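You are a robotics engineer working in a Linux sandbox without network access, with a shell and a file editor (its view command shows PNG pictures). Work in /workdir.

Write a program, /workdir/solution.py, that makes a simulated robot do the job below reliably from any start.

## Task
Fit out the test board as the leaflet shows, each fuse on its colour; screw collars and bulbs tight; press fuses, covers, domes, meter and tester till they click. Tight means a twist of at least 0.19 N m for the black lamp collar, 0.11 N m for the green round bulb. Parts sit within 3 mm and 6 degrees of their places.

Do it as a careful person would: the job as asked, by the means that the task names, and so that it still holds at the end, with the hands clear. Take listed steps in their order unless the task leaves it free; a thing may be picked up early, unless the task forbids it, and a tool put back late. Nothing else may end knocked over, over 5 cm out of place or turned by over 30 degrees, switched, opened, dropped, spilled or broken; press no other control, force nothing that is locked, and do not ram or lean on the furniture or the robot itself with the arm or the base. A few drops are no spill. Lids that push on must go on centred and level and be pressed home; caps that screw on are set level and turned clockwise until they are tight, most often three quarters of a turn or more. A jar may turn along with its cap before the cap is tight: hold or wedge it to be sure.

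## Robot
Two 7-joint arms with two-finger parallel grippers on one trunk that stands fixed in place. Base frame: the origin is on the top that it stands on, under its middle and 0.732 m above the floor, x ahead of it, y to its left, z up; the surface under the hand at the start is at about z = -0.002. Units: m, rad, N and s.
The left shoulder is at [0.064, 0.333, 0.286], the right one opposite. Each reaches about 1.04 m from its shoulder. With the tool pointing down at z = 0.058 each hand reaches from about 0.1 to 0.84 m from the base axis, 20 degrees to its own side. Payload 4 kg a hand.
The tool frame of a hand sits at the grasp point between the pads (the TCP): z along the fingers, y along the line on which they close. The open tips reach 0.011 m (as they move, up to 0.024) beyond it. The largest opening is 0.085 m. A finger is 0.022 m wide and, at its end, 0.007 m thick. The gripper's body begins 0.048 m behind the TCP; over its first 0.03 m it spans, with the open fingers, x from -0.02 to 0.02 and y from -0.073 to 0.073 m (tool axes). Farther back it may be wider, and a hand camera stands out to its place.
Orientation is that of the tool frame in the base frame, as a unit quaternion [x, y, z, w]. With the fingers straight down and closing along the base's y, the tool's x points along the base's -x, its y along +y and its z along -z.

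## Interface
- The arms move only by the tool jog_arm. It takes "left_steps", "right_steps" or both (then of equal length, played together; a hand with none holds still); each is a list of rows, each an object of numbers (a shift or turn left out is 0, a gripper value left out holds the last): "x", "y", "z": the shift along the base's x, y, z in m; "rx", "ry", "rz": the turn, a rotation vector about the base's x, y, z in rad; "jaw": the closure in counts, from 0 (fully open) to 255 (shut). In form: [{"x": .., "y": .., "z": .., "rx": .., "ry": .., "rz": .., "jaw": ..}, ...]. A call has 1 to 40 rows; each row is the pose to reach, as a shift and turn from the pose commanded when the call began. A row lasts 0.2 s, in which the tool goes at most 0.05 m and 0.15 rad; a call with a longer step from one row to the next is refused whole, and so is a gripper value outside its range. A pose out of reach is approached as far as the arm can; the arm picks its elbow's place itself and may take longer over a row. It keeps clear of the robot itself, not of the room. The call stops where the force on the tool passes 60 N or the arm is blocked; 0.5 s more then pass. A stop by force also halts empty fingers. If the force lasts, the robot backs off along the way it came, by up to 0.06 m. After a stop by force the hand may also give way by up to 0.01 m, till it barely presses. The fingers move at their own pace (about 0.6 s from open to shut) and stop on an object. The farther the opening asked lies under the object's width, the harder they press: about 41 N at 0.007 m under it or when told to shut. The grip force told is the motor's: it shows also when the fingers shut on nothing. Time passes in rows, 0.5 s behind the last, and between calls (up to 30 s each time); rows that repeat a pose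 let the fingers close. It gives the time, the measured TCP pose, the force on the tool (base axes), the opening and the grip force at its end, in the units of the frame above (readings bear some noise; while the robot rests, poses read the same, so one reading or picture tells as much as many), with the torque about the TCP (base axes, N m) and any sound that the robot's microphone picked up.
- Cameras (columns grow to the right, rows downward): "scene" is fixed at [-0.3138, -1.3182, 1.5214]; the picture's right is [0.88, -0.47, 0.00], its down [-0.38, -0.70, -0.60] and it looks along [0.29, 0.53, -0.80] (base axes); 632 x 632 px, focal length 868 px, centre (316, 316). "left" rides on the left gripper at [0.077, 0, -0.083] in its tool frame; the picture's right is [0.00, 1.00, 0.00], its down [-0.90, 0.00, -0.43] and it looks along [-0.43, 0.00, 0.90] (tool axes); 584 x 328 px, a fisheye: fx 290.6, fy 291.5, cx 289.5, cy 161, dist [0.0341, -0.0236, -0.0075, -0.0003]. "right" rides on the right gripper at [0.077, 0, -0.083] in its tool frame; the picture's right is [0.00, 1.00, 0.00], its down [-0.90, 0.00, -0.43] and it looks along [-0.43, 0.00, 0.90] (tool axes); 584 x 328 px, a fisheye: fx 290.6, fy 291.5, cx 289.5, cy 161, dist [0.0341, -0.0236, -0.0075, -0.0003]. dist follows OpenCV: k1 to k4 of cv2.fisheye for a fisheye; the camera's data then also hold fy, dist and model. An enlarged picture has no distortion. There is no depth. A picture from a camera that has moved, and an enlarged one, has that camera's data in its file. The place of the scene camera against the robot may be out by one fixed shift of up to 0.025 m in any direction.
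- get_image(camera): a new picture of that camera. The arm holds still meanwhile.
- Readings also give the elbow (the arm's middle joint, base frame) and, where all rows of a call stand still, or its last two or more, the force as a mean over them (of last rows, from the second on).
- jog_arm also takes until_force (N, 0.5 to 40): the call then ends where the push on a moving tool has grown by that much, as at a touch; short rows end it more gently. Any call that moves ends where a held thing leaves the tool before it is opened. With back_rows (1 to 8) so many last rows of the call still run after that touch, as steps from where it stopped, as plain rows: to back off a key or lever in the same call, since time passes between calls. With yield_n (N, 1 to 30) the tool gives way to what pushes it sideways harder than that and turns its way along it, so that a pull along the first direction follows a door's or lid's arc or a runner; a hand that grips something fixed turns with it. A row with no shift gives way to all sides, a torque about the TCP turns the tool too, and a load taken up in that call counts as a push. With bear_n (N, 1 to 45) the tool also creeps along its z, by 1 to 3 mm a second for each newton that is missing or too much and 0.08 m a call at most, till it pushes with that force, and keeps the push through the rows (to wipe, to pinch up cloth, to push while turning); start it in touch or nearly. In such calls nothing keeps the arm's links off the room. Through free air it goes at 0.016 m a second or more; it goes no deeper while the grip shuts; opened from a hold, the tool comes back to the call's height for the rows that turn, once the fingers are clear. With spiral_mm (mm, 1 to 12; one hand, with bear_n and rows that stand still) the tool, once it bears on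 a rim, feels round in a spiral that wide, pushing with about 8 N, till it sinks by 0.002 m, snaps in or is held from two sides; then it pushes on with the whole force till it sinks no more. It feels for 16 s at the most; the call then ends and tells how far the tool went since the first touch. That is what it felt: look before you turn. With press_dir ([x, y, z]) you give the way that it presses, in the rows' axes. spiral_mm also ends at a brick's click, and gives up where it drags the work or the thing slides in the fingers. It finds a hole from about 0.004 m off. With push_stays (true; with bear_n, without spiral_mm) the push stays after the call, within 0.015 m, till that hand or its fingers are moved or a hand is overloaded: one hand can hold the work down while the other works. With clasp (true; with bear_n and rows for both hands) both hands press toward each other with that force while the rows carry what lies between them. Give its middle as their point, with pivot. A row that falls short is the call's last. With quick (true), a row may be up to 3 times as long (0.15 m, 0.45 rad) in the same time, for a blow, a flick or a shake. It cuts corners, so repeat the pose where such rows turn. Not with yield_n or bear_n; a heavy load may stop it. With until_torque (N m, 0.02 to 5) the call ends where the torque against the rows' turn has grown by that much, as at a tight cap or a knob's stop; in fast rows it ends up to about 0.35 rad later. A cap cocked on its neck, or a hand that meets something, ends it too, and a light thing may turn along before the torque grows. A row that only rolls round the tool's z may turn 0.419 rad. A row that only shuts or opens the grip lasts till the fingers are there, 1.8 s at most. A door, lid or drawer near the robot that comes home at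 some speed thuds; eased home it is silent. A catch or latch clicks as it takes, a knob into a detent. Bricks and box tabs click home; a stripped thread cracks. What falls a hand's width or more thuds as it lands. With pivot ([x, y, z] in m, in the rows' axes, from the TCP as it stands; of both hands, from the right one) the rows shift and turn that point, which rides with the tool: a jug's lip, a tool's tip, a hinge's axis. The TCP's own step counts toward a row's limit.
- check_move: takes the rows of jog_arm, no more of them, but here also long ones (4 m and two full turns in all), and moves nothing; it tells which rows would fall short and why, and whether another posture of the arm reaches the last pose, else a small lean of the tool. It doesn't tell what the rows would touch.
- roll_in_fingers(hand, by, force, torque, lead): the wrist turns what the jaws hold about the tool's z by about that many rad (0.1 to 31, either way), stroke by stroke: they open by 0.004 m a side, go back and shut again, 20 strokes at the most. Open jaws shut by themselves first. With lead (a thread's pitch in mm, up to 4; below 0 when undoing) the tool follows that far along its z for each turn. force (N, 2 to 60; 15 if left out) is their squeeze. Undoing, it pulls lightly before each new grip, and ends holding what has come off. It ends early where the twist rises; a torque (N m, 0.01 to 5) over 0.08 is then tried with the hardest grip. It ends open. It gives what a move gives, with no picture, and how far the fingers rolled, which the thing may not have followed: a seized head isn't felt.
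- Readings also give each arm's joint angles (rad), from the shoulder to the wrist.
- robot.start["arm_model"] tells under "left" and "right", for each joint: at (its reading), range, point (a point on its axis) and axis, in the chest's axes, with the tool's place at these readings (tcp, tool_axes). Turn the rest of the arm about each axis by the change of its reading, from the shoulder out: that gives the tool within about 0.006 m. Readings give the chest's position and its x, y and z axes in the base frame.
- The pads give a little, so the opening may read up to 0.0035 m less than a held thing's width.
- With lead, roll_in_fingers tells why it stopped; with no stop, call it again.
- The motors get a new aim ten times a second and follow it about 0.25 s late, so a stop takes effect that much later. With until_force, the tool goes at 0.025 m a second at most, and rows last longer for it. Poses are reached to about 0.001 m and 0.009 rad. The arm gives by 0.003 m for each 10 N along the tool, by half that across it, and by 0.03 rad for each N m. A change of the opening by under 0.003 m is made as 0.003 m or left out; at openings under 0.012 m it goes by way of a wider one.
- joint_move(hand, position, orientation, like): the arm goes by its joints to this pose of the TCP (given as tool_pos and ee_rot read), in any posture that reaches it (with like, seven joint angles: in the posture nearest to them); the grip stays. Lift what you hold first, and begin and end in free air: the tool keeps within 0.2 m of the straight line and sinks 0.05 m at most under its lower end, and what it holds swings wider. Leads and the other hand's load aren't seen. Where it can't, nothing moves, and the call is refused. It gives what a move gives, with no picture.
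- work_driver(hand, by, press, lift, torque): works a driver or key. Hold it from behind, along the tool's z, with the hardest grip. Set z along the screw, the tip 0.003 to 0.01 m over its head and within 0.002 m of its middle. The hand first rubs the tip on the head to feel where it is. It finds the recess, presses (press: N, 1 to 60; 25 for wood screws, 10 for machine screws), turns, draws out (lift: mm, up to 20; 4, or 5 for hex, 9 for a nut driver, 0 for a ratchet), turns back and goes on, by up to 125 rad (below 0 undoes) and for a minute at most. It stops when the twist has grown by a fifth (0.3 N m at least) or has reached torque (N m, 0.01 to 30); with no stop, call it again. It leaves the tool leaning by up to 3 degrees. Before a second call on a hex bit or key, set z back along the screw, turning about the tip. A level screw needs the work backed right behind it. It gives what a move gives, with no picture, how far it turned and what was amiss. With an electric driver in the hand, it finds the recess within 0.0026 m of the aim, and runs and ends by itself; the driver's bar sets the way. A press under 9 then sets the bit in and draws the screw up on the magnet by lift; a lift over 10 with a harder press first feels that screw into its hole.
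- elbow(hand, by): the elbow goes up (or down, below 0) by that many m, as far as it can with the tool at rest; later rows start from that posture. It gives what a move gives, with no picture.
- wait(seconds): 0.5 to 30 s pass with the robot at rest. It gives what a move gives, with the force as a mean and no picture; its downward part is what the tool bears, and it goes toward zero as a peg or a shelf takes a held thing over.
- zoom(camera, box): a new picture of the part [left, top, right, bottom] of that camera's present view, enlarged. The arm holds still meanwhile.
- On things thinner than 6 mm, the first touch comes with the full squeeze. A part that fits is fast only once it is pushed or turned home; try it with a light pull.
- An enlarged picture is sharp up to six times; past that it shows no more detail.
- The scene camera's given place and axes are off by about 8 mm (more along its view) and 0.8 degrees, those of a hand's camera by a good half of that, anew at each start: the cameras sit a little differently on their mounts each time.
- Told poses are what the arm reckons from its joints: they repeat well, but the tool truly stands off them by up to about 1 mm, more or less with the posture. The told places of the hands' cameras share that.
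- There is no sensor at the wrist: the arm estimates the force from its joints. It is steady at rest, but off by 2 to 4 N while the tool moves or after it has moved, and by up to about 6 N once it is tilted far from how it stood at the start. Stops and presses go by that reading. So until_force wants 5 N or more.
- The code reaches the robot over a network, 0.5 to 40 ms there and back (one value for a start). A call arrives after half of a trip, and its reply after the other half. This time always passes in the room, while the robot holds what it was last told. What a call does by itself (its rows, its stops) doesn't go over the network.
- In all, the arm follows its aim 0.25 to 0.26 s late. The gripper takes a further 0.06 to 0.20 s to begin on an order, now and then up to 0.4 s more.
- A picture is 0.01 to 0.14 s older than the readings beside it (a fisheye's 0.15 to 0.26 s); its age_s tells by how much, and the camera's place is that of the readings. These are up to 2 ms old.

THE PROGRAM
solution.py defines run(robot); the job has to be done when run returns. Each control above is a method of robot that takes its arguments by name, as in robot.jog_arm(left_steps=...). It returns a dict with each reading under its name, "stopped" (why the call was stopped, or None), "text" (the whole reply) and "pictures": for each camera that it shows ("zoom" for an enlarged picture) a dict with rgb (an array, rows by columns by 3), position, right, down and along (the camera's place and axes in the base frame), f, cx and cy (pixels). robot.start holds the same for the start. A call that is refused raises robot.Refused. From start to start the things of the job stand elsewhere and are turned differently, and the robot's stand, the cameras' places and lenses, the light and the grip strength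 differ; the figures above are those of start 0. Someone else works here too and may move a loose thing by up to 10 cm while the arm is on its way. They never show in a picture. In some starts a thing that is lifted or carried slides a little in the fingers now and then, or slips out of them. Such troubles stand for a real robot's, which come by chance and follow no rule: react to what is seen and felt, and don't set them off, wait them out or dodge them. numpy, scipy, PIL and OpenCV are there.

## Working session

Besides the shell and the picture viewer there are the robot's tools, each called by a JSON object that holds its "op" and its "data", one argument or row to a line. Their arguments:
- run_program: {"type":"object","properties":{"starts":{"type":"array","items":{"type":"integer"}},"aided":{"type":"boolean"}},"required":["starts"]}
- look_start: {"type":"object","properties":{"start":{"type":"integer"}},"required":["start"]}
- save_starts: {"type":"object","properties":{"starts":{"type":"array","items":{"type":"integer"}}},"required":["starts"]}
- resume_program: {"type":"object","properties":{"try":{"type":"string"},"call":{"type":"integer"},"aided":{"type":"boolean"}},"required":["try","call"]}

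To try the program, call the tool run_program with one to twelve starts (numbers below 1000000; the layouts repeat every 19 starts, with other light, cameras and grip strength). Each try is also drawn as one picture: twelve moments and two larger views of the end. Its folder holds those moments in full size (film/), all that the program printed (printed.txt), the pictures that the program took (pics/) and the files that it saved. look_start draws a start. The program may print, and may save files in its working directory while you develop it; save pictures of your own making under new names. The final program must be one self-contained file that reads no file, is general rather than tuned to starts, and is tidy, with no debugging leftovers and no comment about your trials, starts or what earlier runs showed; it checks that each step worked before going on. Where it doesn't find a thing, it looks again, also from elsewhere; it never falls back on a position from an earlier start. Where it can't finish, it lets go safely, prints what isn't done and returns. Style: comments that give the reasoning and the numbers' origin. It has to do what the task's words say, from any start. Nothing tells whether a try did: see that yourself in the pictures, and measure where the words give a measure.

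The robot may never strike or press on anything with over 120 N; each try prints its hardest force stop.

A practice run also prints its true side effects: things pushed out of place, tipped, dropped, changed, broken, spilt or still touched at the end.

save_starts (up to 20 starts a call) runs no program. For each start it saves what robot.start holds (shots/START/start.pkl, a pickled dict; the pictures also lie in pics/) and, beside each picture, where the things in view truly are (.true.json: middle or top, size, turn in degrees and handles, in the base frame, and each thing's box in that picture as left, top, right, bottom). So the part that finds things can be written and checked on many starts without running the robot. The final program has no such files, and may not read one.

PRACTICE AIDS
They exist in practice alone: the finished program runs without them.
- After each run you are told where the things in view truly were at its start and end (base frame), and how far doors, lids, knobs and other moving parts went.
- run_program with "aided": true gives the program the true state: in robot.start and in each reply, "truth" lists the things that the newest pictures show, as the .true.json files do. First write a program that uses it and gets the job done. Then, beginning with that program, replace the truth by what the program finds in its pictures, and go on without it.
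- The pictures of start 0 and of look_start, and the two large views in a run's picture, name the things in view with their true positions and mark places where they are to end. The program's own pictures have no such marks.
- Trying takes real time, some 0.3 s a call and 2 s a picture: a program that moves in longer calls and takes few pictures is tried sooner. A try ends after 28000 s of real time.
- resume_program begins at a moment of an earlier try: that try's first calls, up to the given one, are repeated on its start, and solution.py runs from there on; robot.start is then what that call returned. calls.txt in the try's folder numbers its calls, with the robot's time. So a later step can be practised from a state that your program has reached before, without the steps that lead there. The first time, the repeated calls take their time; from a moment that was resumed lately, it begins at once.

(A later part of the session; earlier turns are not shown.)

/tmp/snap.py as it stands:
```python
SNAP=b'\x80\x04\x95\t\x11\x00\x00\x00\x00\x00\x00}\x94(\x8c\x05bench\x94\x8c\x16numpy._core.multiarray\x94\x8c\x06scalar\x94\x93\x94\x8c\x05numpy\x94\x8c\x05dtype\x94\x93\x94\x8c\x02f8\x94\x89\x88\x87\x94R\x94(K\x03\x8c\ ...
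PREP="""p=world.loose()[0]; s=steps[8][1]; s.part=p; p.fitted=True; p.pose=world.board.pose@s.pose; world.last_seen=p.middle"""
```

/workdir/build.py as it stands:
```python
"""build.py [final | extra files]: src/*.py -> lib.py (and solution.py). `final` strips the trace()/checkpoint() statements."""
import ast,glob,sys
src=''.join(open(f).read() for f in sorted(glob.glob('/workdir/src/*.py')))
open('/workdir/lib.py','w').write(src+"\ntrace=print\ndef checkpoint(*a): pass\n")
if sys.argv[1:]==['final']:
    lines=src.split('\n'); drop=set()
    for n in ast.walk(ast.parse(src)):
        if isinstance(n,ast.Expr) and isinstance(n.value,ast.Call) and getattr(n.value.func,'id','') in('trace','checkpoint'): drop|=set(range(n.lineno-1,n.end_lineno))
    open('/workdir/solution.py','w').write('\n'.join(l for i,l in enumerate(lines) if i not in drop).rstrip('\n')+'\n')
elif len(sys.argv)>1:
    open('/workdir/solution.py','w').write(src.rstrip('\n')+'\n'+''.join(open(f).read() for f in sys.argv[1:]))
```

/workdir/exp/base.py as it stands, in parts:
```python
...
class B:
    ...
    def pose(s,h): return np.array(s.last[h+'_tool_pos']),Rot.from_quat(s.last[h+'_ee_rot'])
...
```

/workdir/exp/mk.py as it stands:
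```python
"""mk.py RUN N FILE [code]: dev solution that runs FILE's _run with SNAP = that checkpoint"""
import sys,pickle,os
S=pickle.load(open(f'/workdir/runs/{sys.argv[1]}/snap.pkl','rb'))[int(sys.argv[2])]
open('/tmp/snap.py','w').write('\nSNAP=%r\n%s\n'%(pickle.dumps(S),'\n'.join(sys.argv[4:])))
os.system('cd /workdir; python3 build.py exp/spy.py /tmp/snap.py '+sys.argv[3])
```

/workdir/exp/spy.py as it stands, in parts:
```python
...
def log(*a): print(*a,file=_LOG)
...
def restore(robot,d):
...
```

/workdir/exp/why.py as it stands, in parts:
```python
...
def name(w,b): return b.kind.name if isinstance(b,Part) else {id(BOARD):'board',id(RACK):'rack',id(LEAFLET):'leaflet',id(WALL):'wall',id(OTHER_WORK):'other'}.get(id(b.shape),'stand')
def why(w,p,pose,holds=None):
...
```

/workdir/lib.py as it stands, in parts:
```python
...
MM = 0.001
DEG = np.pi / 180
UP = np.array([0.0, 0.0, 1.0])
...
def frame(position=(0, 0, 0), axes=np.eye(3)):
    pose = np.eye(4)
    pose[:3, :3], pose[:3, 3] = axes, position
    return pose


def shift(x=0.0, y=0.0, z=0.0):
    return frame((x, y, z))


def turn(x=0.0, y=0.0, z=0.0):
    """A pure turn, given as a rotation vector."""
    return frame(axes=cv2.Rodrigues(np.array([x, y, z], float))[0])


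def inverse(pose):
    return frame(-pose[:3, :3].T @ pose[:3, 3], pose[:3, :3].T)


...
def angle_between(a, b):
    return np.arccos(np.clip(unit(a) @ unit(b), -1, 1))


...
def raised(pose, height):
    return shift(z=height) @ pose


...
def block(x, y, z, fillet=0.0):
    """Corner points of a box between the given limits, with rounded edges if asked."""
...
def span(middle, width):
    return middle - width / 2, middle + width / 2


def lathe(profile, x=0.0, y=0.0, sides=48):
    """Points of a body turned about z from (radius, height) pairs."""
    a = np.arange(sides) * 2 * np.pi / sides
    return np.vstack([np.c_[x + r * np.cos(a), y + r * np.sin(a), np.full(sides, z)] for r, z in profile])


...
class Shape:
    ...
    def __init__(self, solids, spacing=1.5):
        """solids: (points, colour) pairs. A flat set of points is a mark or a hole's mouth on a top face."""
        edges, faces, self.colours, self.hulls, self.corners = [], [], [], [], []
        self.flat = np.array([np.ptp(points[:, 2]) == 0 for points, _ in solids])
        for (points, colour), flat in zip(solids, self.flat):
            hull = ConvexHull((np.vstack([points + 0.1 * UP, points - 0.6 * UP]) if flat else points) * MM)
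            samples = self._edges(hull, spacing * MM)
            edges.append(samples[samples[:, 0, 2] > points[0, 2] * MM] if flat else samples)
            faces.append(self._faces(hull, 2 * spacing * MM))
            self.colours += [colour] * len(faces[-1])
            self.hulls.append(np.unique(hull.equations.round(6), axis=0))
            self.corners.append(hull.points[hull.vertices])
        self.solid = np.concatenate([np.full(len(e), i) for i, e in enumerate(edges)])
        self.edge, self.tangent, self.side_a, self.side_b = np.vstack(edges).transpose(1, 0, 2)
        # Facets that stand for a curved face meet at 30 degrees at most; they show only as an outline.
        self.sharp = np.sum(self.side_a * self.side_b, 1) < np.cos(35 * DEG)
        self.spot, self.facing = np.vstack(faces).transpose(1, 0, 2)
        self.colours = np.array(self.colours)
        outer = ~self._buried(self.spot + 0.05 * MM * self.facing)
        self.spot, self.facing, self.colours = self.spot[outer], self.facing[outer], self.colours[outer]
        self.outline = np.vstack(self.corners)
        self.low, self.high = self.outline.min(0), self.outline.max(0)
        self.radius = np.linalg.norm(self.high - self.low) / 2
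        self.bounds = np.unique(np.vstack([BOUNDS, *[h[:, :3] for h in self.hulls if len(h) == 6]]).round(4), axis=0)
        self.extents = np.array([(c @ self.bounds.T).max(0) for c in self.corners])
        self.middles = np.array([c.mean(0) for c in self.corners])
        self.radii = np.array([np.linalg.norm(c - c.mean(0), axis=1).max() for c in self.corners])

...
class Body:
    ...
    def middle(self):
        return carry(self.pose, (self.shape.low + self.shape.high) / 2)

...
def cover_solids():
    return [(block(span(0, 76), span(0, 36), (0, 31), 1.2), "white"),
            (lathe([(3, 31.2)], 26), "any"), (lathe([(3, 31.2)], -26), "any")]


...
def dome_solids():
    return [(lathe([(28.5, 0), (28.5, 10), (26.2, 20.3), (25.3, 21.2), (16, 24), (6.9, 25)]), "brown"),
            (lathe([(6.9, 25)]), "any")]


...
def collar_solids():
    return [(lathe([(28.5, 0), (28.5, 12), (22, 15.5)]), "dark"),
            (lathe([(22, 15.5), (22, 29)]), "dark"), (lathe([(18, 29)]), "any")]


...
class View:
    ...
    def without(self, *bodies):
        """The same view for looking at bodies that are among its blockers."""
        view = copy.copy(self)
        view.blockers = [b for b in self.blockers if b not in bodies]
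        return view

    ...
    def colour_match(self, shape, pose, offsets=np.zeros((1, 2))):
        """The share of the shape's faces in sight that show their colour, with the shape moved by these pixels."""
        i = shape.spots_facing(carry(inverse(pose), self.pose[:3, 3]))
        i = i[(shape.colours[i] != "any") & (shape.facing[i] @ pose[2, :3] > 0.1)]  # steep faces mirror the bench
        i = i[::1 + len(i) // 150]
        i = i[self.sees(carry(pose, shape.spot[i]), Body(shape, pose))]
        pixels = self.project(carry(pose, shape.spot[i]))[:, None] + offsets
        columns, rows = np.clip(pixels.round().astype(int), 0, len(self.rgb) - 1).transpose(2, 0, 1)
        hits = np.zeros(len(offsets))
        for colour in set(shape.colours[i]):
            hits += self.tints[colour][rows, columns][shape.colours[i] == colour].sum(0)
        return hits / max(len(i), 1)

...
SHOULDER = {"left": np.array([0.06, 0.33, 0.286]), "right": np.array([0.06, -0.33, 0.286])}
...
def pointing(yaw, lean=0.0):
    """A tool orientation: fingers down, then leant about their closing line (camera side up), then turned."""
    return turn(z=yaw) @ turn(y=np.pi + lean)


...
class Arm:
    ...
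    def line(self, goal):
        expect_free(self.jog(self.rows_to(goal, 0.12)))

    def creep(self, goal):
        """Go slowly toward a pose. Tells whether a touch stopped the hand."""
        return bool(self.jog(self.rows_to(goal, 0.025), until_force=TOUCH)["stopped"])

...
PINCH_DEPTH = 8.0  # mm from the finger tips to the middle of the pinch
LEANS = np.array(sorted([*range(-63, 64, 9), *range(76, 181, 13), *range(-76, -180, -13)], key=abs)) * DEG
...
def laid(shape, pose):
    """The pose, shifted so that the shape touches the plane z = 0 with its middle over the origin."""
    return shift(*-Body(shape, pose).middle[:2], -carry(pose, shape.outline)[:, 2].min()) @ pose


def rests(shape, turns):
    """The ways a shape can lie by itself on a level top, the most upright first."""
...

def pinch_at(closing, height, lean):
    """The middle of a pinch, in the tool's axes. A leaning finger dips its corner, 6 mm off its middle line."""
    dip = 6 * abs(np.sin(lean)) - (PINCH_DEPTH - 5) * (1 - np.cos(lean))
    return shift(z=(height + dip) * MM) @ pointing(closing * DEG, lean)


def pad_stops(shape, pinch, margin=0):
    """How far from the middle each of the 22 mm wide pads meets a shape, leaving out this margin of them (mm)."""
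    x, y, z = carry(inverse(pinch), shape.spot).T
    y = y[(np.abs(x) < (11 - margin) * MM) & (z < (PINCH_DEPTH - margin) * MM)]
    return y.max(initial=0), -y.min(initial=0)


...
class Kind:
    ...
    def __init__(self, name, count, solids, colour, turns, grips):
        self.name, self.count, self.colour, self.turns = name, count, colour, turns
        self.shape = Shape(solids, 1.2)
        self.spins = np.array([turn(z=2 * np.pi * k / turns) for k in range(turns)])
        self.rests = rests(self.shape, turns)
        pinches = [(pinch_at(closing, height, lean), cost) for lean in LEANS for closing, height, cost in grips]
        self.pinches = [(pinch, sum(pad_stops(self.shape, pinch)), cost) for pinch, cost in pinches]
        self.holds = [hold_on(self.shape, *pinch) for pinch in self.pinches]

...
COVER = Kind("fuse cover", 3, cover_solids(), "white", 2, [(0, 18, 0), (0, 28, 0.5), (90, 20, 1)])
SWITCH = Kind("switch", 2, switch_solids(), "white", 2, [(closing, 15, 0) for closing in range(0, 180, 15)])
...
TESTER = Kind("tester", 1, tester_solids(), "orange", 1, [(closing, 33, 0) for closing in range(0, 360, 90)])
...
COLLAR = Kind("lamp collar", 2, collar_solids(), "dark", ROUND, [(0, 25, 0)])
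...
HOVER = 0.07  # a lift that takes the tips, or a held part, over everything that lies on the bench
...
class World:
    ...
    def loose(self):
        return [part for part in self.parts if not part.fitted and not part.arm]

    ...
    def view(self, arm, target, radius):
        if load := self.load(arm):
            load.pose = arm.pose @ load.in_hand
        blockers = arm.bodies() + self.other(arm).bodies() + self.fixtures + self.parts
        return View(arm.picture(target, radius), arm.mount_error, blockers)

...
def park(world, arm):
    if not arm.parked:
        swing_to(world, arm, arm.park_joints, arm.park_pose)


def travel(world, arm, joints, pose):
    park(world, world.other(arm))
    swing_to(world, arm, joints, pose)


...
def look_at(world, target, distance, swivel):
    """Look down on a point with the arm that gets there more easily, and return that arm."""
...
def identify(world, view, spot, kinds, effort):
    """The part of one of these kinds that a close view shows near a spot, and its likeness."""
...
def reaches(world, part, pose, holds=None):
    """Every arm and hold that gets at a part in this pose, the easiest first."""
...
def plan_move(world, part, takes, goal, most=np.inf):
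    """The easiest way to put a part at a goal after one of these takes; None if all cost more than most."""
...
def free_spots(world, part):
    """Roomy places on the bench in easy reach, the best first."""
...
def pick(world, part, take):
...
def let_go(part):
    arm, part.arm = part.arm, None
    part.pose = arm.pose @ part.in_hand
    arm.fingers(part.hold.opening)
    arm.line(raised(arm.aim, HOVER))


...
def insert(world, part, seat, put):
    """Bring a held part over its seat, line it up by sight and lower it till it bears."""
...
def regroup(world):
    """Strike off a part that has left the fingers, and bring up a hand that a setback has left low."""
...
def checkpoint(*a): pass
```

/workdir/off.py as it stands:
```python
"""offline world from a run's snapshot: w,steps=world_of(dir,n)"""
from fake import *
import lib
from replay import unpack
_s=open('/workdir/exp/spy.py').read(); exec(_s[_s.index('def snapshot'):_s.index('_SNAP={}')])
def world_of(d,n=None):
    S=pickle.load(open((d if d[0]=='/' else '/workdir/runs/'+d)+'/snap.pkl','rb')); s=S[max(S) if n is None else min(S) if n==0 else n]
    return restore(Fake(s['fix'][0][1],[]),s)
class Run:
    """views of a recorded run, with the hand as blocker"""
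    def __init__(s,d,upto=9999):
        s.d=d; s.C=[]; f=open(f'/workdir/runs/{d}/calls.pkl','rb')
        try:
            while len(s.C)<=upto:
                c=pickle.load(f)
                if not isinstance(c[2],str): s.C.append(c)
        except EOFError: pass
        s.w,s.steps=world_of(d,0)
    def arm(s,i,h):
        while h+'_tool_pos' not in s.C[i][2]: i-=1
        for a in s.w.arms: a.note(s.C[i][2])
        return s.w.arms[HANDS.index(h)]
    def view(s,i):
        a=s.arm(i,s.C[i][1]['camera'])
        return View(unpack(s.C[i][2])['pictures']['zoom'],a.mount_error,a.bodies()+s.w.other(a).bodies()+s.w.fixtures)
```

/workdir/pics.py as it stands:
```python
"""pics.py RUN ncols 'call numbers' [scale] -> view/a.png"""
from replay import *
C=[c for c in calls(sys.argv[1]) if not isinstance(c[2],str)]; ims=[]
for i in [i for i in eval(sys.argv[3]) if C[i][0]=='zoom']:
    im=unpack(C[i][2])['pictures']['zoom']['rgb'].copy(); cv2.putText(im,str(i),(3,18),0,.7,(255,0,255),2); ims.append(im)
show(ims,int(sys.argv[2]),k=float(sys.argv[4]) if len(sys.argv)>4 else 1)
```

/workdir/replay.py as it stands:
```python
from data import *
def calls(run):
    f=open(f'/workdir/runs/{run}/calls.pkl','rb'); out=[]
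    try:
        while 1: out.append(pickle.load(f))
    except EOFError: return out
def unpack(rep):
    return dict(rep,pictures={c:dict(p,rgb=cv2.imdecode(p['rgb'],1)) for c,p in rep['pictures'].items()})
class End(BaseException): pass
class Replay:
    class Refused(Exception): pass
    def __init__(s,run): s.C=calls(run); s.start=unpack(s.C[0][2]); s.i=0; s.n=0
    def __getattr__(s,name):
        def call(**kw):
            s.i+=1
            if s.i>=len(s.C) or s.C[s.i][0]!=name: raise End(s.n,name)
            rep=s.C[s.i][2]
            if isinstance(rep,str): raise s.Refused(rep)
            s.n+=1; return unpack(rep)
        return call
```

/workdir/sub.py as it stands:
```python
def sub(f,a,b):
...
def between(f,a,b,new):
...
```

```bash
cd /workdir && cat src/00_head.py | sed -n 1,85p | grep -v '^$' | head -90; grep -n "def hand_solids" -A26 src/30_body.py; python3 - <<'E'
import pickle,sys
sys.path.insert(0,'/workdir')
from off import *
for r in ('026_start159','026_start169','026_start157','026_start170'):
    w,_=world_of(r,0); print(r,np.round(w.board.middle,2),[ (p.kind.name.split()[-1][:3],*np.round(p.middle[:2],2).tolist()) for p in w.parts])
E
```

```text
"""Fit out the test board as its leaflet shows."""
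import copy
import functools
import itertools
import re
from collections import Counter, namedtuple
from contextlib import suppress
import cv2
import numpy as np
from scipy.optimize import least_squares
from scipy.spatial import ConvexHull
from scipy.spatial.transform import Rotation
MM = 0.001
DEG = np.pi / 180
UP = np.array([0.0, 0.0, 1.0])
HANDS = ("left", "right")
CHANCE = np.random.default_rng(0)
# ----------------------------------------------------------------------------
# Poses, as 4 x 4 matrices
# ----------------------------------------------------------------------------
def unit(v):
    v = np.asarray(v, float)
    return v / np.maximum(np.linalg.norm(v, axis=-1, keepdims=True), 1e-12)
def frame(position=(0, 0, 0), axes=np.eye(3)):
    pose = np.eye(4)
    pose[:3, :3], pose[:3, 3] = axes, position
    return pose
def shift(x=0.0, y=0.0, z=0.0):
    return frame((x, y, z))
def turn(x=0.0, y=0.0, z=0.0):
    """A pure turn, given as a rotation vector."""
    return frame(axes=cv2.Rodrigues(np.array([x, y, z], float))[0])
def inverse(pose):
    return frame(-pose[:3, :3].T @ pose[:3, 3], pose[:3, :3].T)
def carry(pose, points):
    """Points of a frame, expressed in that frame's parent."""
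    return np.asarray(points, float) @ pose[:3, :3].T + pose[:3, 3]
def nudged(pose, step):
    """The pose after a shift and a turn (six numbers) in its own axes."""
    return pose @ shift(*step[:3]) @ turn(*step[3:])
def step_between(a, b):
    """The step for which nudged(a, step) is b."""
    rel = inverse(a) @ b
    return np.r_[rel[:3, 3], Rotation.from_matrix(rel[:3, :3]).as_rotvec()]
def heading(pose):
    return np.arctan2(pose[1, 0], pose[0, 0])
def angle_between(a, b):
    return np.arccos(np.clip(unit(a) @ unit(b), -1, 1))
def apart(a, b):
    """The distance between two poses' origins."""
    return np.linalg.norm(a[:3, 3] - b[:3, 3])
def raised(pose, height):
    return shift(z=height) @ pose
def wrap(angle, period=2 * np.pi):
    return (angle + period / 2) % period - period / 2
82:def hand_solids(opening):
83-    """The hand's outline in the tool frame (mm), measured in side views of it."""
84-    y, tip = opening / MM / 2, tip_reach(opening) / MM
85-    solids = [block((-20, 20), (-44, 44), (-100, -48)),                         # palm
86-              lathe([(38, -98), (38, -262), (50, -290), (50, -350)], sides=16),  # body and wrist
87-              block((-53, -30), (-22, 22), (-121, -82)),                        # box on its back
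88-              np.vstack([block((70, 94), (-13, 13), (-114, -80)), block((94, 105), (-13, 13), (-114, -100))]),
89-              block((36, 75), (-6, 6), (-127, -102)),                           # the camera and its stalk
90-              np.vstack([block((30, 83), (-48, 48), (-163, -140)), lathe([(38, -195)], sides=8)])]  # wrist housing
91-    pad = [(x, y + t, tip - z) for t in (0, 6.6) for w, z in ((11, 37.5), (11, 3), (8, 0)) for x in (-w, w)]
92-    back = [(x, y + t, tip - z) for x in (-8, 8) for t, z in ((6, 1), (9, 1), (14, 9), (14, 38), (6, 38))]
93-    outer_link = [(x, a, z) for x in (-12, 12) for a, z in (
94-        (y + 1, tip - 38), (y + 15, tip - 38), (y + 33, tip - 45), (y + 33, tip - 55), (68, -80), (66, -95), (9, -80))]
95-    inner_link = [(x, a + t, z) for w, a, z in ((14, y + 1, tip - 38), (19.5, y / 2 + 3, -55), (19.5, 6, -80))
96-                  for x in (-w, w) for t in (0, 14)]
97-    return solids + [np.array(part) * (1, side, 1) for part in (pad, back, outer_link, inner_link) for side in (-1, 1)]
98-
99-
100-@functools.cache
101-def hand_shape(opening_mm):
102-    return Shape([(s, "any") for s in hand_solids(opening_mm * MM)], 7)
103-
104-
105-@functools.cache
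106-def hand_points(opening_mm):
107-    """Points all over the fingers, which pass things by a millimetre or two, and sparser ones over the rest."""
108-    solids = [(s, "any") for s in hand_solids(opening_mm * MM)]
026_start159 [ 0.31 -0.1   0.02] [('met', 0.4, 0.3), ('cov', 0.56, 0.33), ('dom', 0.3, 0.33), ('cov', 0.55, 0.24), ('cov', 0.45, 0.2), ('swi', 0.56, 0.11), ('swi', 0.47, 0.41), ('fus', 0.34, 0.19), ('fus', 0.18, 0.18), ('fus', 0.17, 0.25), ('dom', 0.62, -0.51), ('tes', 0.49, -0.47), ('bul', 0.49, -0.28), ('bul', 0.29, -0.52), ('hol', 0.55, -0.6), ('hol', 0.13, -0.23), ('col', 0.42, -0.47), ('col', 0.51, -0.16)]
026_start169 [ 0.29 -0.21  0.01] [('cov', 0.47, -0.18), ('met', 0.47, -0.28), ('dom', 0.61, -0.04), ('cov', 0.35, 0.24), ('cov', 0.45, 0.05), ('swi', 0.18, 0.15), ('swi', 0.28, 0.06), ('fus', 0.23, 0.26), ('fus', 0.38, 0.07), ('fus', 0.41, 0.16), ('col', 0.48, -0.69), ('bul', 0.45, -0.4), ('dom', 0.36, -0.65), ('col', 0.22, -0.66), ('hol', 0.06, -0.42), ('hol', 0.08, -0.52), ('tes', 0.55, -0.62), ('bul', 0.07, -0.22)]
026_start157 [0.34 0.05 0.02] [('met', 0.51, 0.09), ('dom', 0.57, 0.49), ('cov', 0.63, 0.39), ('cov', 0.18, 0.33), ('cov', 0.35, 0.4), ('swi', 0.55, 0.16), ('swi', 0.54, 0.29), ('fus', 0.29, 0.47), ('fus', 0.19, 0.19), ('fus', 0.45, 0.39), ('bul', 0.47, -0.21), ('bul', 0.38, -0.41), ('col', 0.52, -0.4), ('col', 0.13, -0.14), ('dom', 0.36, -0.3), ('hol', 0.26, -0.46), ('hol', 0.24, -0.34), ('tes', 0.18, -0.04)]
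026_start170 [ 0.37 -0.36  0.02] [('met', 0.28, -0.04), ('dom', 0.53, 0.07), ('cov', 0.44, -0.07), ('tes', 0.54, -0.35), ('cov', 0.61, -0.05), ('swi', 0.36, 0.07), ('swi', 0.52, -0.15), ('fus', 0.14, -0.17), ('fus', 0.14, 0.05), ('fus', 0.44, 0.04), ('bul', 0.47, -0.72), ('bul', 0.28, -0.63), ('dom', 0.32, -0.76), ('col', 0.54, -0.83), ('hol', 0.13, -0.42), ('col', 0.74, -0.73), ('hol', 0.41, -0.79), ('cov', 0.2, -0.31)]
```

```bash
cd /workdir && cat > exp/flip.py <<'E'


def _put(world,part,rest):
    takes=reaches(world,part,part.pose); best=None
    for spot,yaw in itertools.product([part.middle*(1,1,0)+world.bench*UP]+free_spots(world,part),np.arange(0,360,30)*DEG):
        if p:=plan_move(world,part,takes,frame(spot)@turn(z=yaw)@rest,best.cost-.5 if best else np.inf): best=p
    if not best: log('NOTE no plan',part.kind.name,rest[2,:3]); return False
    log('== flip',part.kind.name,rest[2,:3],best.cost)
    pick(world,part,best.take); put=best.put; arm=part.arm
    travel(world, arm, put.joints, raised(put.part_pose @ put.hold.pose, HOVER))
    tool = put.part_pose @ inverse(part.in_hand)
    arm.line(raised(tool, 0.03)); arm.creep(raised(tool, -1 * MM)); let_go(part); part.pose=put.part_pose
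    world.view(arm,part.middle,.07); checkpoint(world)
    return True
def _run(robot):
    world,steps=restore(robot,_pickle.loads(SNAP))
    global observe
    observe=lambda *a:None
    done=[]
    for kind,tilts in JOBS:
        kind=eval(kind)
        part=min((p for p in world.loose() if p.kind is kind and p not in done),key=lambda p:abs(min(np.linalg.norm((p.middle-s)[:2]) for s in SHOULDER.values())-.42))
        done.append(part)
        try:
            for t in tilts:
                for u in (t if isinstance(t,tuple) else (t,)):
                    if _put(world,part,kind.rests[u] if abs(u)<10 else laid(kind.shape,turn(y=u*DEG))): break
        except Setback as s:
            log('SETBACK',s); regroup(world)
            if part.arm: let_go(part)
    for p in done:
        with suppress(Setback):
            arm=look_at(world,p.middle,.25,0); world.view(arm,p.middle,.07); log('LOOK',p.kind.name,p.middle*1e3)
    for arm in world.arms: park(world,arm)
    checkpoint(world)
E
python3 exp/mk.py 026_start157 $(grep -m1 CHECKPOINT runs/026_start157/log.txt | cut -d' ' -f2) exp/flip.py 'JOBS=[("FUSES[\"red\"]",[1]),("COVER",[(2,1),3]),("COVER",[2]),("COVER",[1]),("SWITCH",[(3,115,105)]),("SWITCH",[1]),("DOME",[(120,110,100,90)]),("METER",[(1,2,3,4),5]),("TESTER",[(3,4,5,6),8]),("HOLDER",[1,2]),("HOLDER",[1]),("COLLAR",[(1,100),2]),("COLLAR",[(1,100)])]'; grep -m1 CHECKPOINT runs/026_start157/log.txt; sed -n 55,70p runs/026_start157/calls.txt; grep -c REFUSED runs/026_start157/log.txt
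```

```text
CHECKPOINT 63 cpu 22 real 199
55 124.9 s zoom
56 126.1 s zoom
57 126.6 s zoom
58 127.1 s zoom
59 127.8 s zoom
60 128.7 s zoom
61 134.6 s joint_move
62 134.6 s zoom
63 134.9 s zoom
64 137.7 s jog_arm
65 141.8 s joint_move
66 141.8 s zoom
67 141.9 s zoom
68 144.3 s jog_arm
69 144.3 s zoom
70 146.8 s jog_arm
0
```

{"op": "resume_program", "data": {
  "try": "026_start157",
  "call": 63
}}

```text
start 157: the program ran to its end; ended at 910 s after 384 calls; force stops 0; side effects: none; picture: runs/027_start157/film.png
truly, at the start (base frame, m): porcelain tumbler switch middle [0.551, 0.163, 0.018], turned 2.0 degrees; porcelain lamp holder middle [0.244, -0.341, 0.013], turned -27.0 degrees; porcelain tumbler switch middle [0.535, 0.293, 0.018], turned 52.0 degrees; porcelain lamp holder middle [0.264, -0.465, 0.013], turned 94.0 degrees; red cartridge fuse middle [0.454, 0.389, 0.008], turned 56.0 degrees; yellow cartridge fuse middle [0.292, 0.47, 0.008], turned -175.0 degrees; blue cartridge fuse middle [0.186, 0.195, 0.008], turned 143.0 degrees; porcelain fuse cover middle [0.352, 0.406, 0.013], turned -30.0 degrees; porcelain fuse cover middle [0.176, 0.337, 0.013], turned -31.0 degrees; porcelain fuse cover middle [0.631, 0.389, 0.013], turned 100.0 degrees; brown switch dome middle [0.574, 0.49, 0.01], turned 53.0 degrees; brown switch dome middle [0.363, -0.301, 0.01], turned 149.0 degrees; square volt meter middle [0.508, 0.093, 0.014], turned 87.0 degrees; orange socket tester middle [0.183, -0.039, 0.019], turned -92.0 degrees; black lamp collar middle [0.525, -0.404, 0.012], turned -151.0 degrees; black lamp collar middle [0.132, -0.139, 0.012], turned -107.0 degrees
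truly, at the end (base frame, m): porcelain tumbler switch middle [0.502, 0.304, 0.018], turned -60.0 degrees; porcelain lamp holder middle [0.241, -0.337, 0.016], turned 97.0 degrees; porcelain tumbler switch middle [0.695, 0.21, 0.018], turned -1.0 degrees; porcelain lamp holder middle [0.261, -0.463, 0.013], turned -149.0 degrees; red cartridge fuse middle [0.455, 0.389, 0.027], turned -180.0 degrees; yellow cartridge fuse middle [0.292, 0.47, 0.008], turned -175.0 degrees; blue cartridge fuse middle [0.186, 0.195, 0.008], turned 143.0 degrees; porcelain fuse cover middle [0.423, 0.482, 0.016], turned -60.0 degrees; porcelain fuse cover middle [0.149, 0.544, 0.036], turned -120.0 degrees; porcelain fuse cover middle [0.631, 0.39, 0.016], turned 150.0 degrees; brown switch dome middle [0.574, 0.49, 0.01], turned 53.0 degrees; brown switch dome middle [0.478, -0.486, 0.01], turned -166.0 degrees; square volt meter middle [0.507, 0.093, 0.022], turned 0.0 degrees; orange socket tester middle [0.147, 0.01, 0.021], turned 60.0 degrees; black lamp collar middle [0.505, -0.406, 0.023], turned 79.0 degrees; black lamp collar middle [0.113, -0.09, 0.023], turned -2.0 degrees
```

```bash
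cd /workdir && grep -E "^(==|SETBACK|NOTE|LOOK|CHECK|Trace)" -B0 runs/027_start157/log.txt | cut -c1-150; L=$(grep -B1 '^LOOK' runs/027_start157/log.txt | grep zoom | sed 's/ *#\([0-9]*\).*/\1/' | tr '\n' ','); echo $L; python3 pics.py 027_start157 5 "[$L]" 0.5
```

```text
== flip red fuse [-1.  0.  0.] 5.925243275130746
--
CHECKPOINT 25 cpu 2 real 152
== flip fuse cover [-0.  1.  0.] 6.505537453043292
--
CHECKPOINT 46 cpu 3 real 205
NOTE no plan fuse cover [ 0.  0. -1.]
== flip fuse cover [-0.  1.  0.] 6.136990219818898
--
CHECKPOINT 66 cpu 5 real 250
== flip fuse cover [-1.  0.  0.] 5.183947463236121
--
CHECKPOINT 89 cpu 6 real 297
NOTE no plan switch [-0.77  0.   -0.63]
NOTE no plan switch [-0.91  0.   -0.42]
== flip switch [-0.97  0.   -0.26] 8.324973463441598
--
CHECKPOINT 112 cpu 14 real 353
== flip switch [-1.  0.  0.] 5.190657299830244
--
CHECKPOINT 131 cpu 18 real 393
NOTE no plan switch dome [-0.87  0.   -0.5 ]
== flip switch dome [-0.94  0.   -0.34] 10.027908538869525
--
CHECKPOINT 153 cpu 21 real 443
== flip meter [0.99 0.   0.16] 5.156302644282029
--
CHECKPOINT 174 cpu 23 real 489
NOTE no plan meter [ 0. -0. -1.]
== flip tester [1. 0. 0.] 4.619593294370468
--
CHECKPOINT 200 cpu 26 real 538
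NOTE no plan tester [ 0. -0. -1.]
== flip lamp holder [-0.99  0.   -0.11] 5.784794292328558
--
CHECKPOINT 223 cpu 29 real 585
== flip lamp holder [ 0.  0. -1.] 5.676654395098717
--
CHECKPOINT 247 cpu 32 real 642
== flip lamp holder [-0.99  0.   -0.11] 6.337542924125754
--
CHECKPOINT 269 cpu 33 real 701
== flip lamp collar [-0.93  0.   -0.36] 8.556901189320591
--
CHECKPOINT 296 cpu 36 real 762
NOTE no plan lamp collar [ 0.  0. -1.]
== flip lamp collar [-0.93  0.   -0.36] 7.0971027937606275
--
CHECKPOINT 328 cpu 46 real 847
--
LOOK red fuse [454.33 387.47  27.46]
--
LOOK fuse cover [423.04 480.47  16.46]
--
LOOK fuse cover [630.36 388.16  16.46]
--
LOOK fuse cover [150.24 543.57  36.46]
--
LOOK switch [689.74 213.5   17.69]
--
LOOK switch [503.9  297.54  19.71]
--
LOOK switch dome [ 479.49 -517.93   25.73]
--
LOOK meter [508.9   91.19  22.49]
--
LOOK tester [149.97   9.91  21.46]
--
LOOK lamp holder [ 262.3  -464.26   13.46]
--
LOOK lamp holder [ 243.12 -340.8    17.19]
--
LOOK lamp collar [ 506.53 -401.02   24.17]
--
LOOK lamp collar [ 131.15 -137.56   24.17]
--
CHECKPOINT 371 cpu 49 real 923
339,341,343,345,348,350,355,358,360,363,365,367,369,
```

View /workdir/view/a.png

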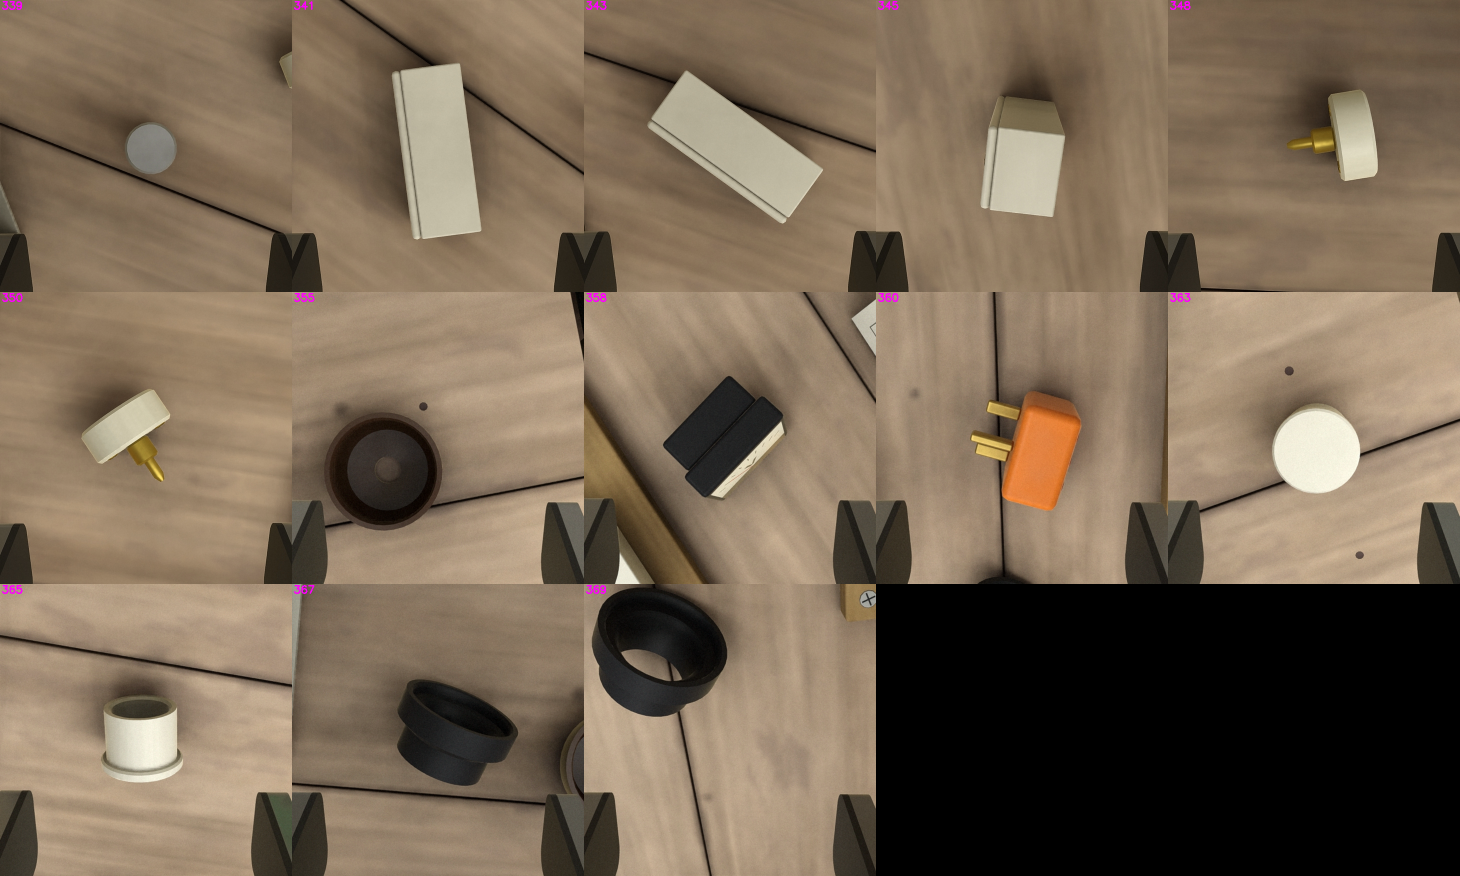

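```bash
cd /workdir && cat sub.py && python3 pics.py 027_start157 2 "[341,355,369,345]" 1.1
```

```text
def sub(f,a,b):
    f='/workdir/'+(f if '.' in f else 'src/'+f+'.py'); s=open(f).read(); assert s.count(a)==1,(f,a,s.count(a)); open(f,'w').write(s.replace(a,b))
def between(f,a,b,new):
    f='/workdir/'+(f if '.' in f else 'src/'+f+'.py'); s=open(f).read(); i=s.index(a); j=s.index(b,i+1) if b else len(s); open(f,'w').write(s[:i]+new+s[j:])
```

View /workdir/view/a.png

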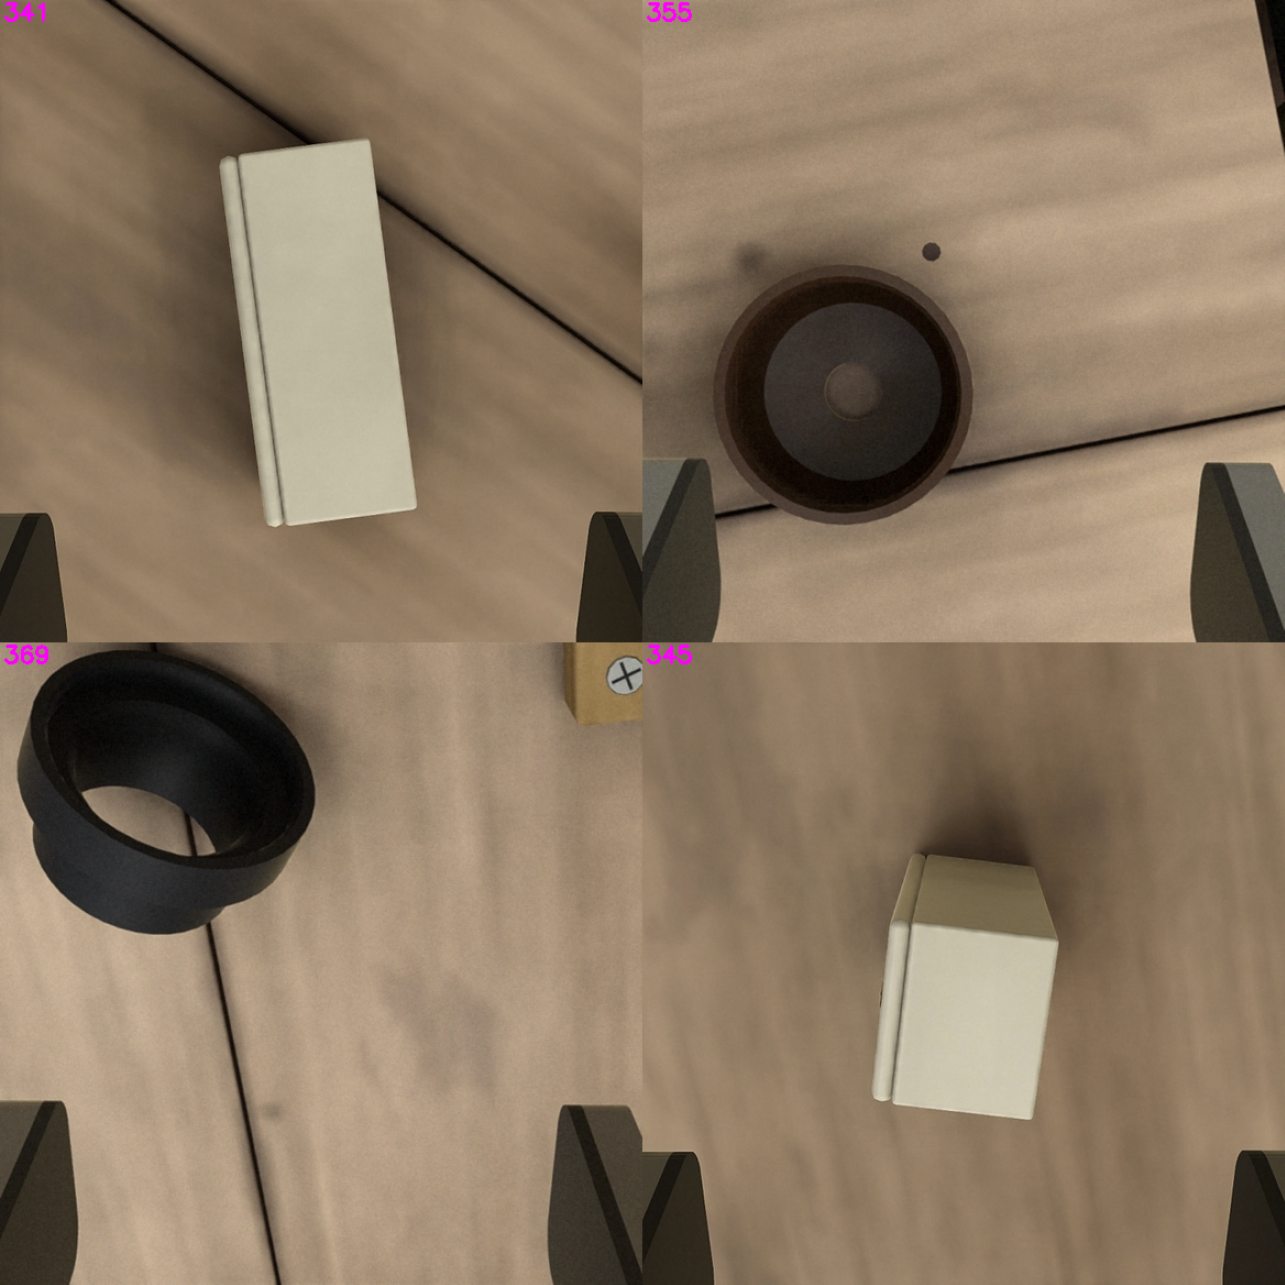

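```bash
cd /workdir && cp -r src /tmp/src_026 && grep -n "parts.remove\|world.parts =\|world.parts, \|last_seen" src/*.py && python3 - <<'E'
from sub import *
sub('10_shape','''A flat set of points is a mark or a hole's mouth on a top face."""''','''A flat set of points is a mark or a hole's mouth, at z = 0 on the underside."""''')
sub('10_shape','''            hull = ConvexHull((np.vstack([points + 0.1 * UP, points - 0.6 * UP]) if flat else points) * MM)
''','''            out = UP if points[0, 2] else -UP
            hull = ConvexHull((np.vstack([points + 0.1 * out, points - 0.6 * out]) if flat else points) * MM)
''')
sub('10_shape','samples[samples[:, 0, 2] > points[0, 2] * MM] if','samples[(samples[:, 0] - points[0] * MM) @ out > 0] if')
sub('15_things','''(0, 31), 1.2), "white"),
''','''(0, 31), 1.2), "white"),
            (block(span(0, 70), span(0, 30), (0, 0)), "any"), (block(span(0, 76), span(0, 36), (27.2, 27.2)), "any"),
''')
sub('15_things','''(lathe([(6.9, 25)]), "any")]''','''(lathe([(6.9, 25)]), "any"), (lathe([(25.8, 0)]), "dark")]''')
sub('15_things','''(22, 15.5)]), "dark"),
''','''(22, 15.5)]), "dark"), (lathe([(25.5, 0)]), "any"),
''')
between('45_kinds','def pinch_at','def pad_stops','''def pinch_at(shape, closing, height, lean):
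    """The middle of a pinch, in the tool's axes. A leaning finger dips its corner, 6 mm off its middle line."""
    height += 6 * abs(np.sin(lean)) - (PINCH_DEPTH - 5) * (1 - np.cos(lean))
    if abs(lean) > np.pi / 2:  # for a part on its head, the tips have to stop short of its top
        height = min(height, shape.high[2] / MM - PINCH_DEPTH - 6.5)
    return shift(z=height * MM) @ pointing(closing * DEG, lean)


''')
sub('45_kinds','''        pinches = [(pinch_at(closing, height, lean), cost) for lean in LEANS for closing, height, cost in grips]''',
'''        pinches = [(pinch_at(self.shape, *grip, lean), cost) for lean in LEANS for *grip, cost in grips]''')
sub('20_view','''        i = i[(shape.colours[i] != "any") & (shape.facing[i] @ pose[2, :3] > 0.1)]  # steep faces mirror the bench
''','''        i = i[shape.colours[i] != "any"]
        upward = shape.facing[i] @ pose[2, :3] > 0.1
        i = i[upward] if upward.any() else i  # steep faces mirror the bench
''')
E
python3 exp/mk.py 027_start157 371 exp/flip.py 'JOBS=[("COVER",[3]),("METER",[5]),("TESTER",[8]),("COLLAR",[2]),("SWITCH",[3])]'; tail -2 runs/027_start157/calls.txt; head -3 runs/027_start157/calls.txt; grep -c REFUSED runs/027_start157/log.txt
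```

```text
src/50_world.py:26:        self.board = self.last_seen = None
src/70_finding.py:119:            world.parts.remove(part)
src/70_finding.py:158:    if world.last_seen is not None:
src/70_finding.py:159:        promise += 20 * np.exp(-np.sum((world.cells - world.last_seen)[..., :2] ** 2, 2) / 0.12 ** 2)
src/70_finding.py:164:            world.parts, promise = [part for part in world.parts if part not in world.loose()], np.ones_like(promise)
src/80_handling.py:83:            world.parts.remove(part)
src/80_handling.py:150:    part.pose, part.askew, world.last_seen = put.part_pose, False, put.part_pose[:3, 3]
src/85_job.py:135:        world.parts = [part for part in world.parts if part.arm or part not in takes]  # they may have been misjudged
src/85_job.py:145:    arm, world.last_seen = take.arm, part.middle
src/85_job.py:174:            world.parts.remove(part)
src/85_job.py:187:                world.parts.remove(part)
src/85_job.py:188:                world.last_seen = arm.pose[:3, 3]
433 905.8 s joint_move
434 909.9 s joint_move
1 2.0 s jog_arm
2 3.9 s jog_arm
3 8.1 s joint_move
13
```

```bash
cd /workdir && python3 - <<'E'
s=open('exp/flip.py').read()
s=s.replace("for kind,tilts in JOBS:","for kind,tilts,xy in JOBS:").replace("key=lambda p:abs(min(np.linalg.norm((p.middle-s)[:2]) for s in SHOULDER.values())-.42))","key=lambda p:np.linalg.norm(p.middle[:2]-xy))")
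s=s.replace("""        try:
            for t in""","""        try:
            arm=look_at(world,part.middle,.25,0); q,l=identify(world.__class__.__new__(world.__class__) if 0 else _wo(world,part),world.view(arm,part.middle,.09).without(part),part.middle,[kind],1); log('NOTE reid',l,q and q.pose[2,:3])
            if l>.6 and kind in (COLLAR,SWITCH): part.pose=q.pose
            for t in""").replace("world.__class__.__new__(world.__class__) if 0 else ","")
s=s[:s.index("    for p in done:")]+"""    for t,sw,d in LOOKS:
        t=np.r_[t,world.bench]
        with suppress(Setback):
            arm=look_at(world,t,d,sw)
            for xy in SPOTS:
                spot=np.r_[xy,world.bench+.018]
                if np.linalg.norm(spot-t)<.3: world.view(arm,spot,.09); log('LOOK',spot*1e3)
    for arm in world.arms: park(world,arm)
    checkpoint(world)
def _wo(world,part):
    w=copy.copy(world); w.parts=[p for p in w.parts if p is not part]; return w
"""
open('exp/flip2.py','w').write(s)
E
python3 exp/mk.py 027_start157 371 exp/flip2.py 'JOBS=[("COVER",[3],(.42,.48)),("METER",[5],(.5,.1)),("TESTER",[8],(.15,0)),("COLLAR",[2],(.5,-.4)),("SWITCH",[3],(.5,.3))]
SPOTS=[(.502,.304),(.241,-.337),(.695,.21),(.261,-.463),(.455,.389),(.423,.482),(.149,.544),(.631,.39),(.574,.49),(.478,-.486),(.507,.093),(.147,.01),(.505,-.406),(.113,-.09)]
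LOOKS=[((.4,.4),0,.55),((.55,.25),.7,.55),((.3,.3),-.7,.55),((.3,-.05),0,.55),((.35,-.4),0,.55),((.3,-.25),1.5,.55)]'
```

```text
(no output)
```

{"op": "resume_program", "data": {
  "try": "027_start157",
  "call": 434
}}

```text
start 157: the program ran to its end; ended at 1113 s after 115 calls; force stops 0; side effects: none; picture: runs/028_start157/film.png
truly, at the start (base frame, m): porcelain tumbler switch middle [0.551, 0.163, 0.018], turned 2.0 degrees; porcelain lamp holder middle [0.244, -0.341, 0.013], turned -27.0 degrees; porcelain tumbler switch middle [0.535, 0.293, 0.018], turned 52.0 degrees; porcelain lamp holder middle [0.264, -0.465, 0.013], turned 94.0 degrees; red cartridge fuse middle [0.454, 0.389, 0.008], turned 56.0 degrees; yellow cartridge fuse middle [0.292, 0.47, 0.008], turned -175.0 degrees; blue cartridge fuse middle [0.186, 0.195, 0.008], turned 143.0 degrees; porcelain fuse cover middle [0.352, 0.406, 0.013], turned -30.0 degrees; porcelain fuse cover middle [0.176, 0.337, 0.013], turned -31.0 degrees; porcelain fuse cover middle [0.631, 0.389, 0.013], turned 100.0 degrees; brown switch dome middle [0.574, 0.49, 0.01], turned 53.0 degrees; brown switch dome middle [0.363, -0.301, 0.01], turned 149.0 degrees; square volt meter middle [0.508, 0.093, 0.014], turned 87.0 degrees; orange socket tester middle [0.183, -0.039, 0.019], turned -92.0 degrees; black lamp collar middle [0.525, -0.404, 0.012], turned -151.0 degrees; black lamp collar middle [0.132, -0.139, 0.012], turned -107.0 degrees
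truly, at the end (base frame, m):
```

```bash
cd /workdir && grep -E "^(==|SETBACK|NOTE|CHECK|Trace)" runs/028_start157/log.txt | cut -c1-150; grep -c LOOK runs/028_start157/log.txt; cat exp/why.py
```

```text
NOTE reid 0.9932233691215515 [-0.  1. -0.]
NOTE no plan fuse cover [ 0.  0. -1.]
NOTE reid 0.9319313168525696 [ 0.99 -0.    0.15]
== flip meter [ 0. -0. -1.] 7.037480546824478
CHECKPOINT 24 cpu 4 real 760
NOTE reid 0.9128165245056152 [ 1.  0. -0.]
NOTE no plan tester [ 0. -0. -1.]
NOTE reid 0.8584078550338745 [-0.93  0.   -0.36]
== flip lamp collar [ 0.  0. -1.] 5.382876699591199
CHECKPOINT 51 cpu 12 real 823
NOTE reid 0.8704463243484497 [-1.  0. -0.]
== flip switch [-0.77  0.   -0.63] 2.5829779901875787
CHECKPOINT 73 cpu 14 real 868
CHECKPOINT 114 cpu 15 real 918
31
import sys; sys.path.insert(0,'/workdir')
from off import *
def name(w,b): return b.kind.name if isinstance(b,Part) else {id(BOARD):'board',id(RACK):'rack',id(LEAFLET):'leaflet',id(WALL):'wall',id(OTHER_WORK):'other'}.get(id(b.shape),'stand')
def why(w,p,pose,holds=None):
    C=Counter()
    for hold,a in itertools.product(holds or p.kind.holds,w.arms):
        for q in p.kind.alike(pose):
            T=q@hold.pose; slant=3*np.arccos(np.clip(-T[2,2],-1,1))+6*abs(T[2,1])
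            if slant>5.5 or T[2,2]>-.3: continue
            j=posture(a.hand,raised(T,HOVER))[0]; k=posture(a.hand,T,j)[0]; h=a.hand[0]
            if j is None or k is None: C[h+' ik']+=1; continue
            if np.abs(j-k)[4:].max()>.8: C[h+' jump']+=1; continue
            for z in (0,1,2,3):
                U=raised(T,HOVER*z/3)
                if w.cramp(U,hold,p)==np.inf:
                    F,R=[carry(U,x) for x in hand_points(round(hold.opening/MM))]
                    C[h+' z%d '%z+('bench' if F[:,2].min()<w.bench+MM or R[:,2].min()<w.bench+6*MM else '+'.join(name(w,b) for b in w.fixtures+w.parts if b is not p and (b.distance(F,MM)<MM or b.distance(R,6*MM)<6*MM)))]+=1; break
            else: C[h+(' OK' if w.can_come_down(Reach(0,a,hold,q,j),k,p) else ' forearm')]+=1
    return dict(C.most_common(7))
if __name__=='__main__':
  for d in sys.argv[1:]:
    w,steps=world_of(d); seats=[s for s in next(st for st in steps if not all(s.done for s in st)) if not s.done]
    for p in w.loose():
        if p.kind in [s.kind for s in seats]: print(d,p.kind.name,p.middle,'board',carry(inverse(w.board.pose),p.middle)*1e3,'tilt',round(angle_between(p.pose[:3,2],UP)/DEG),p.askew,len(reaches(w,p,p.pose)),why(w,p,p.pose))
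```

```bash
cd /workdir && cat > exp/t30.py <<'E'
import sys; sys.path[:0]=['/workdir','/workdir/exp']
from why import *
w,_=world_of('027_start157',371)
for kind,xy,r in ((COVER,(.42,.48),3),(TESTER,(.15,0),8)):
    p=min((p for p in w.loose() if p.kind is kind),key=lambda p:np.linalg.norm(p.middle[:2]-xy))
    T=reaches(w,p,p.pose)
    print(kind.name,[(round(angle_between(t.hold.pose[:3,2],-UP)/DEG),round(t.hold.width*1e3)) for t in T])
    for t in T:
        if angle_between(t.hold.pose[:3,2],-UP)>110*DEG:
            print(round(angle_between(t.hold.pose[:3,2],-UP)/DEG),[why(w,p,frame(free_spots(w,p)[0])@turn(z=y)@kind.rests[r],[t.hold]) for y in (0,1.5,3)])
E
python3 exp/t30.py
```

```text
fuse cover [(89, 76), (89, 76), (102, 76), (76, 76), (76, 76), (102, 76), (63, 76), (63, 76), (54, 76), (54, 76), (115, 76), (45, 76), (45, 76), (36, 76)]
115 [{'l z0 bench': 2, 'r ik': 1, 'r z0 bench': 1}, {'l ik': 2, 'r ik': 2}, {'l z0 bench': 2, 'r z0 bench': 1, 'r ik': 1}]
tester [(89, 45), (89, 45), (76, 45), (76, 45), (76, 45), (89, 45), (63, 45), (89, 45), (63, 45), (76, 45), (102, 45), (102, 45), (63, 45), (102, 45), (54, 45), (102, 45), (63, 45), (45, 45), (54, 45), (54, 45), (54, 45), (36, 45), (45, 45), (36, 45)]
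```

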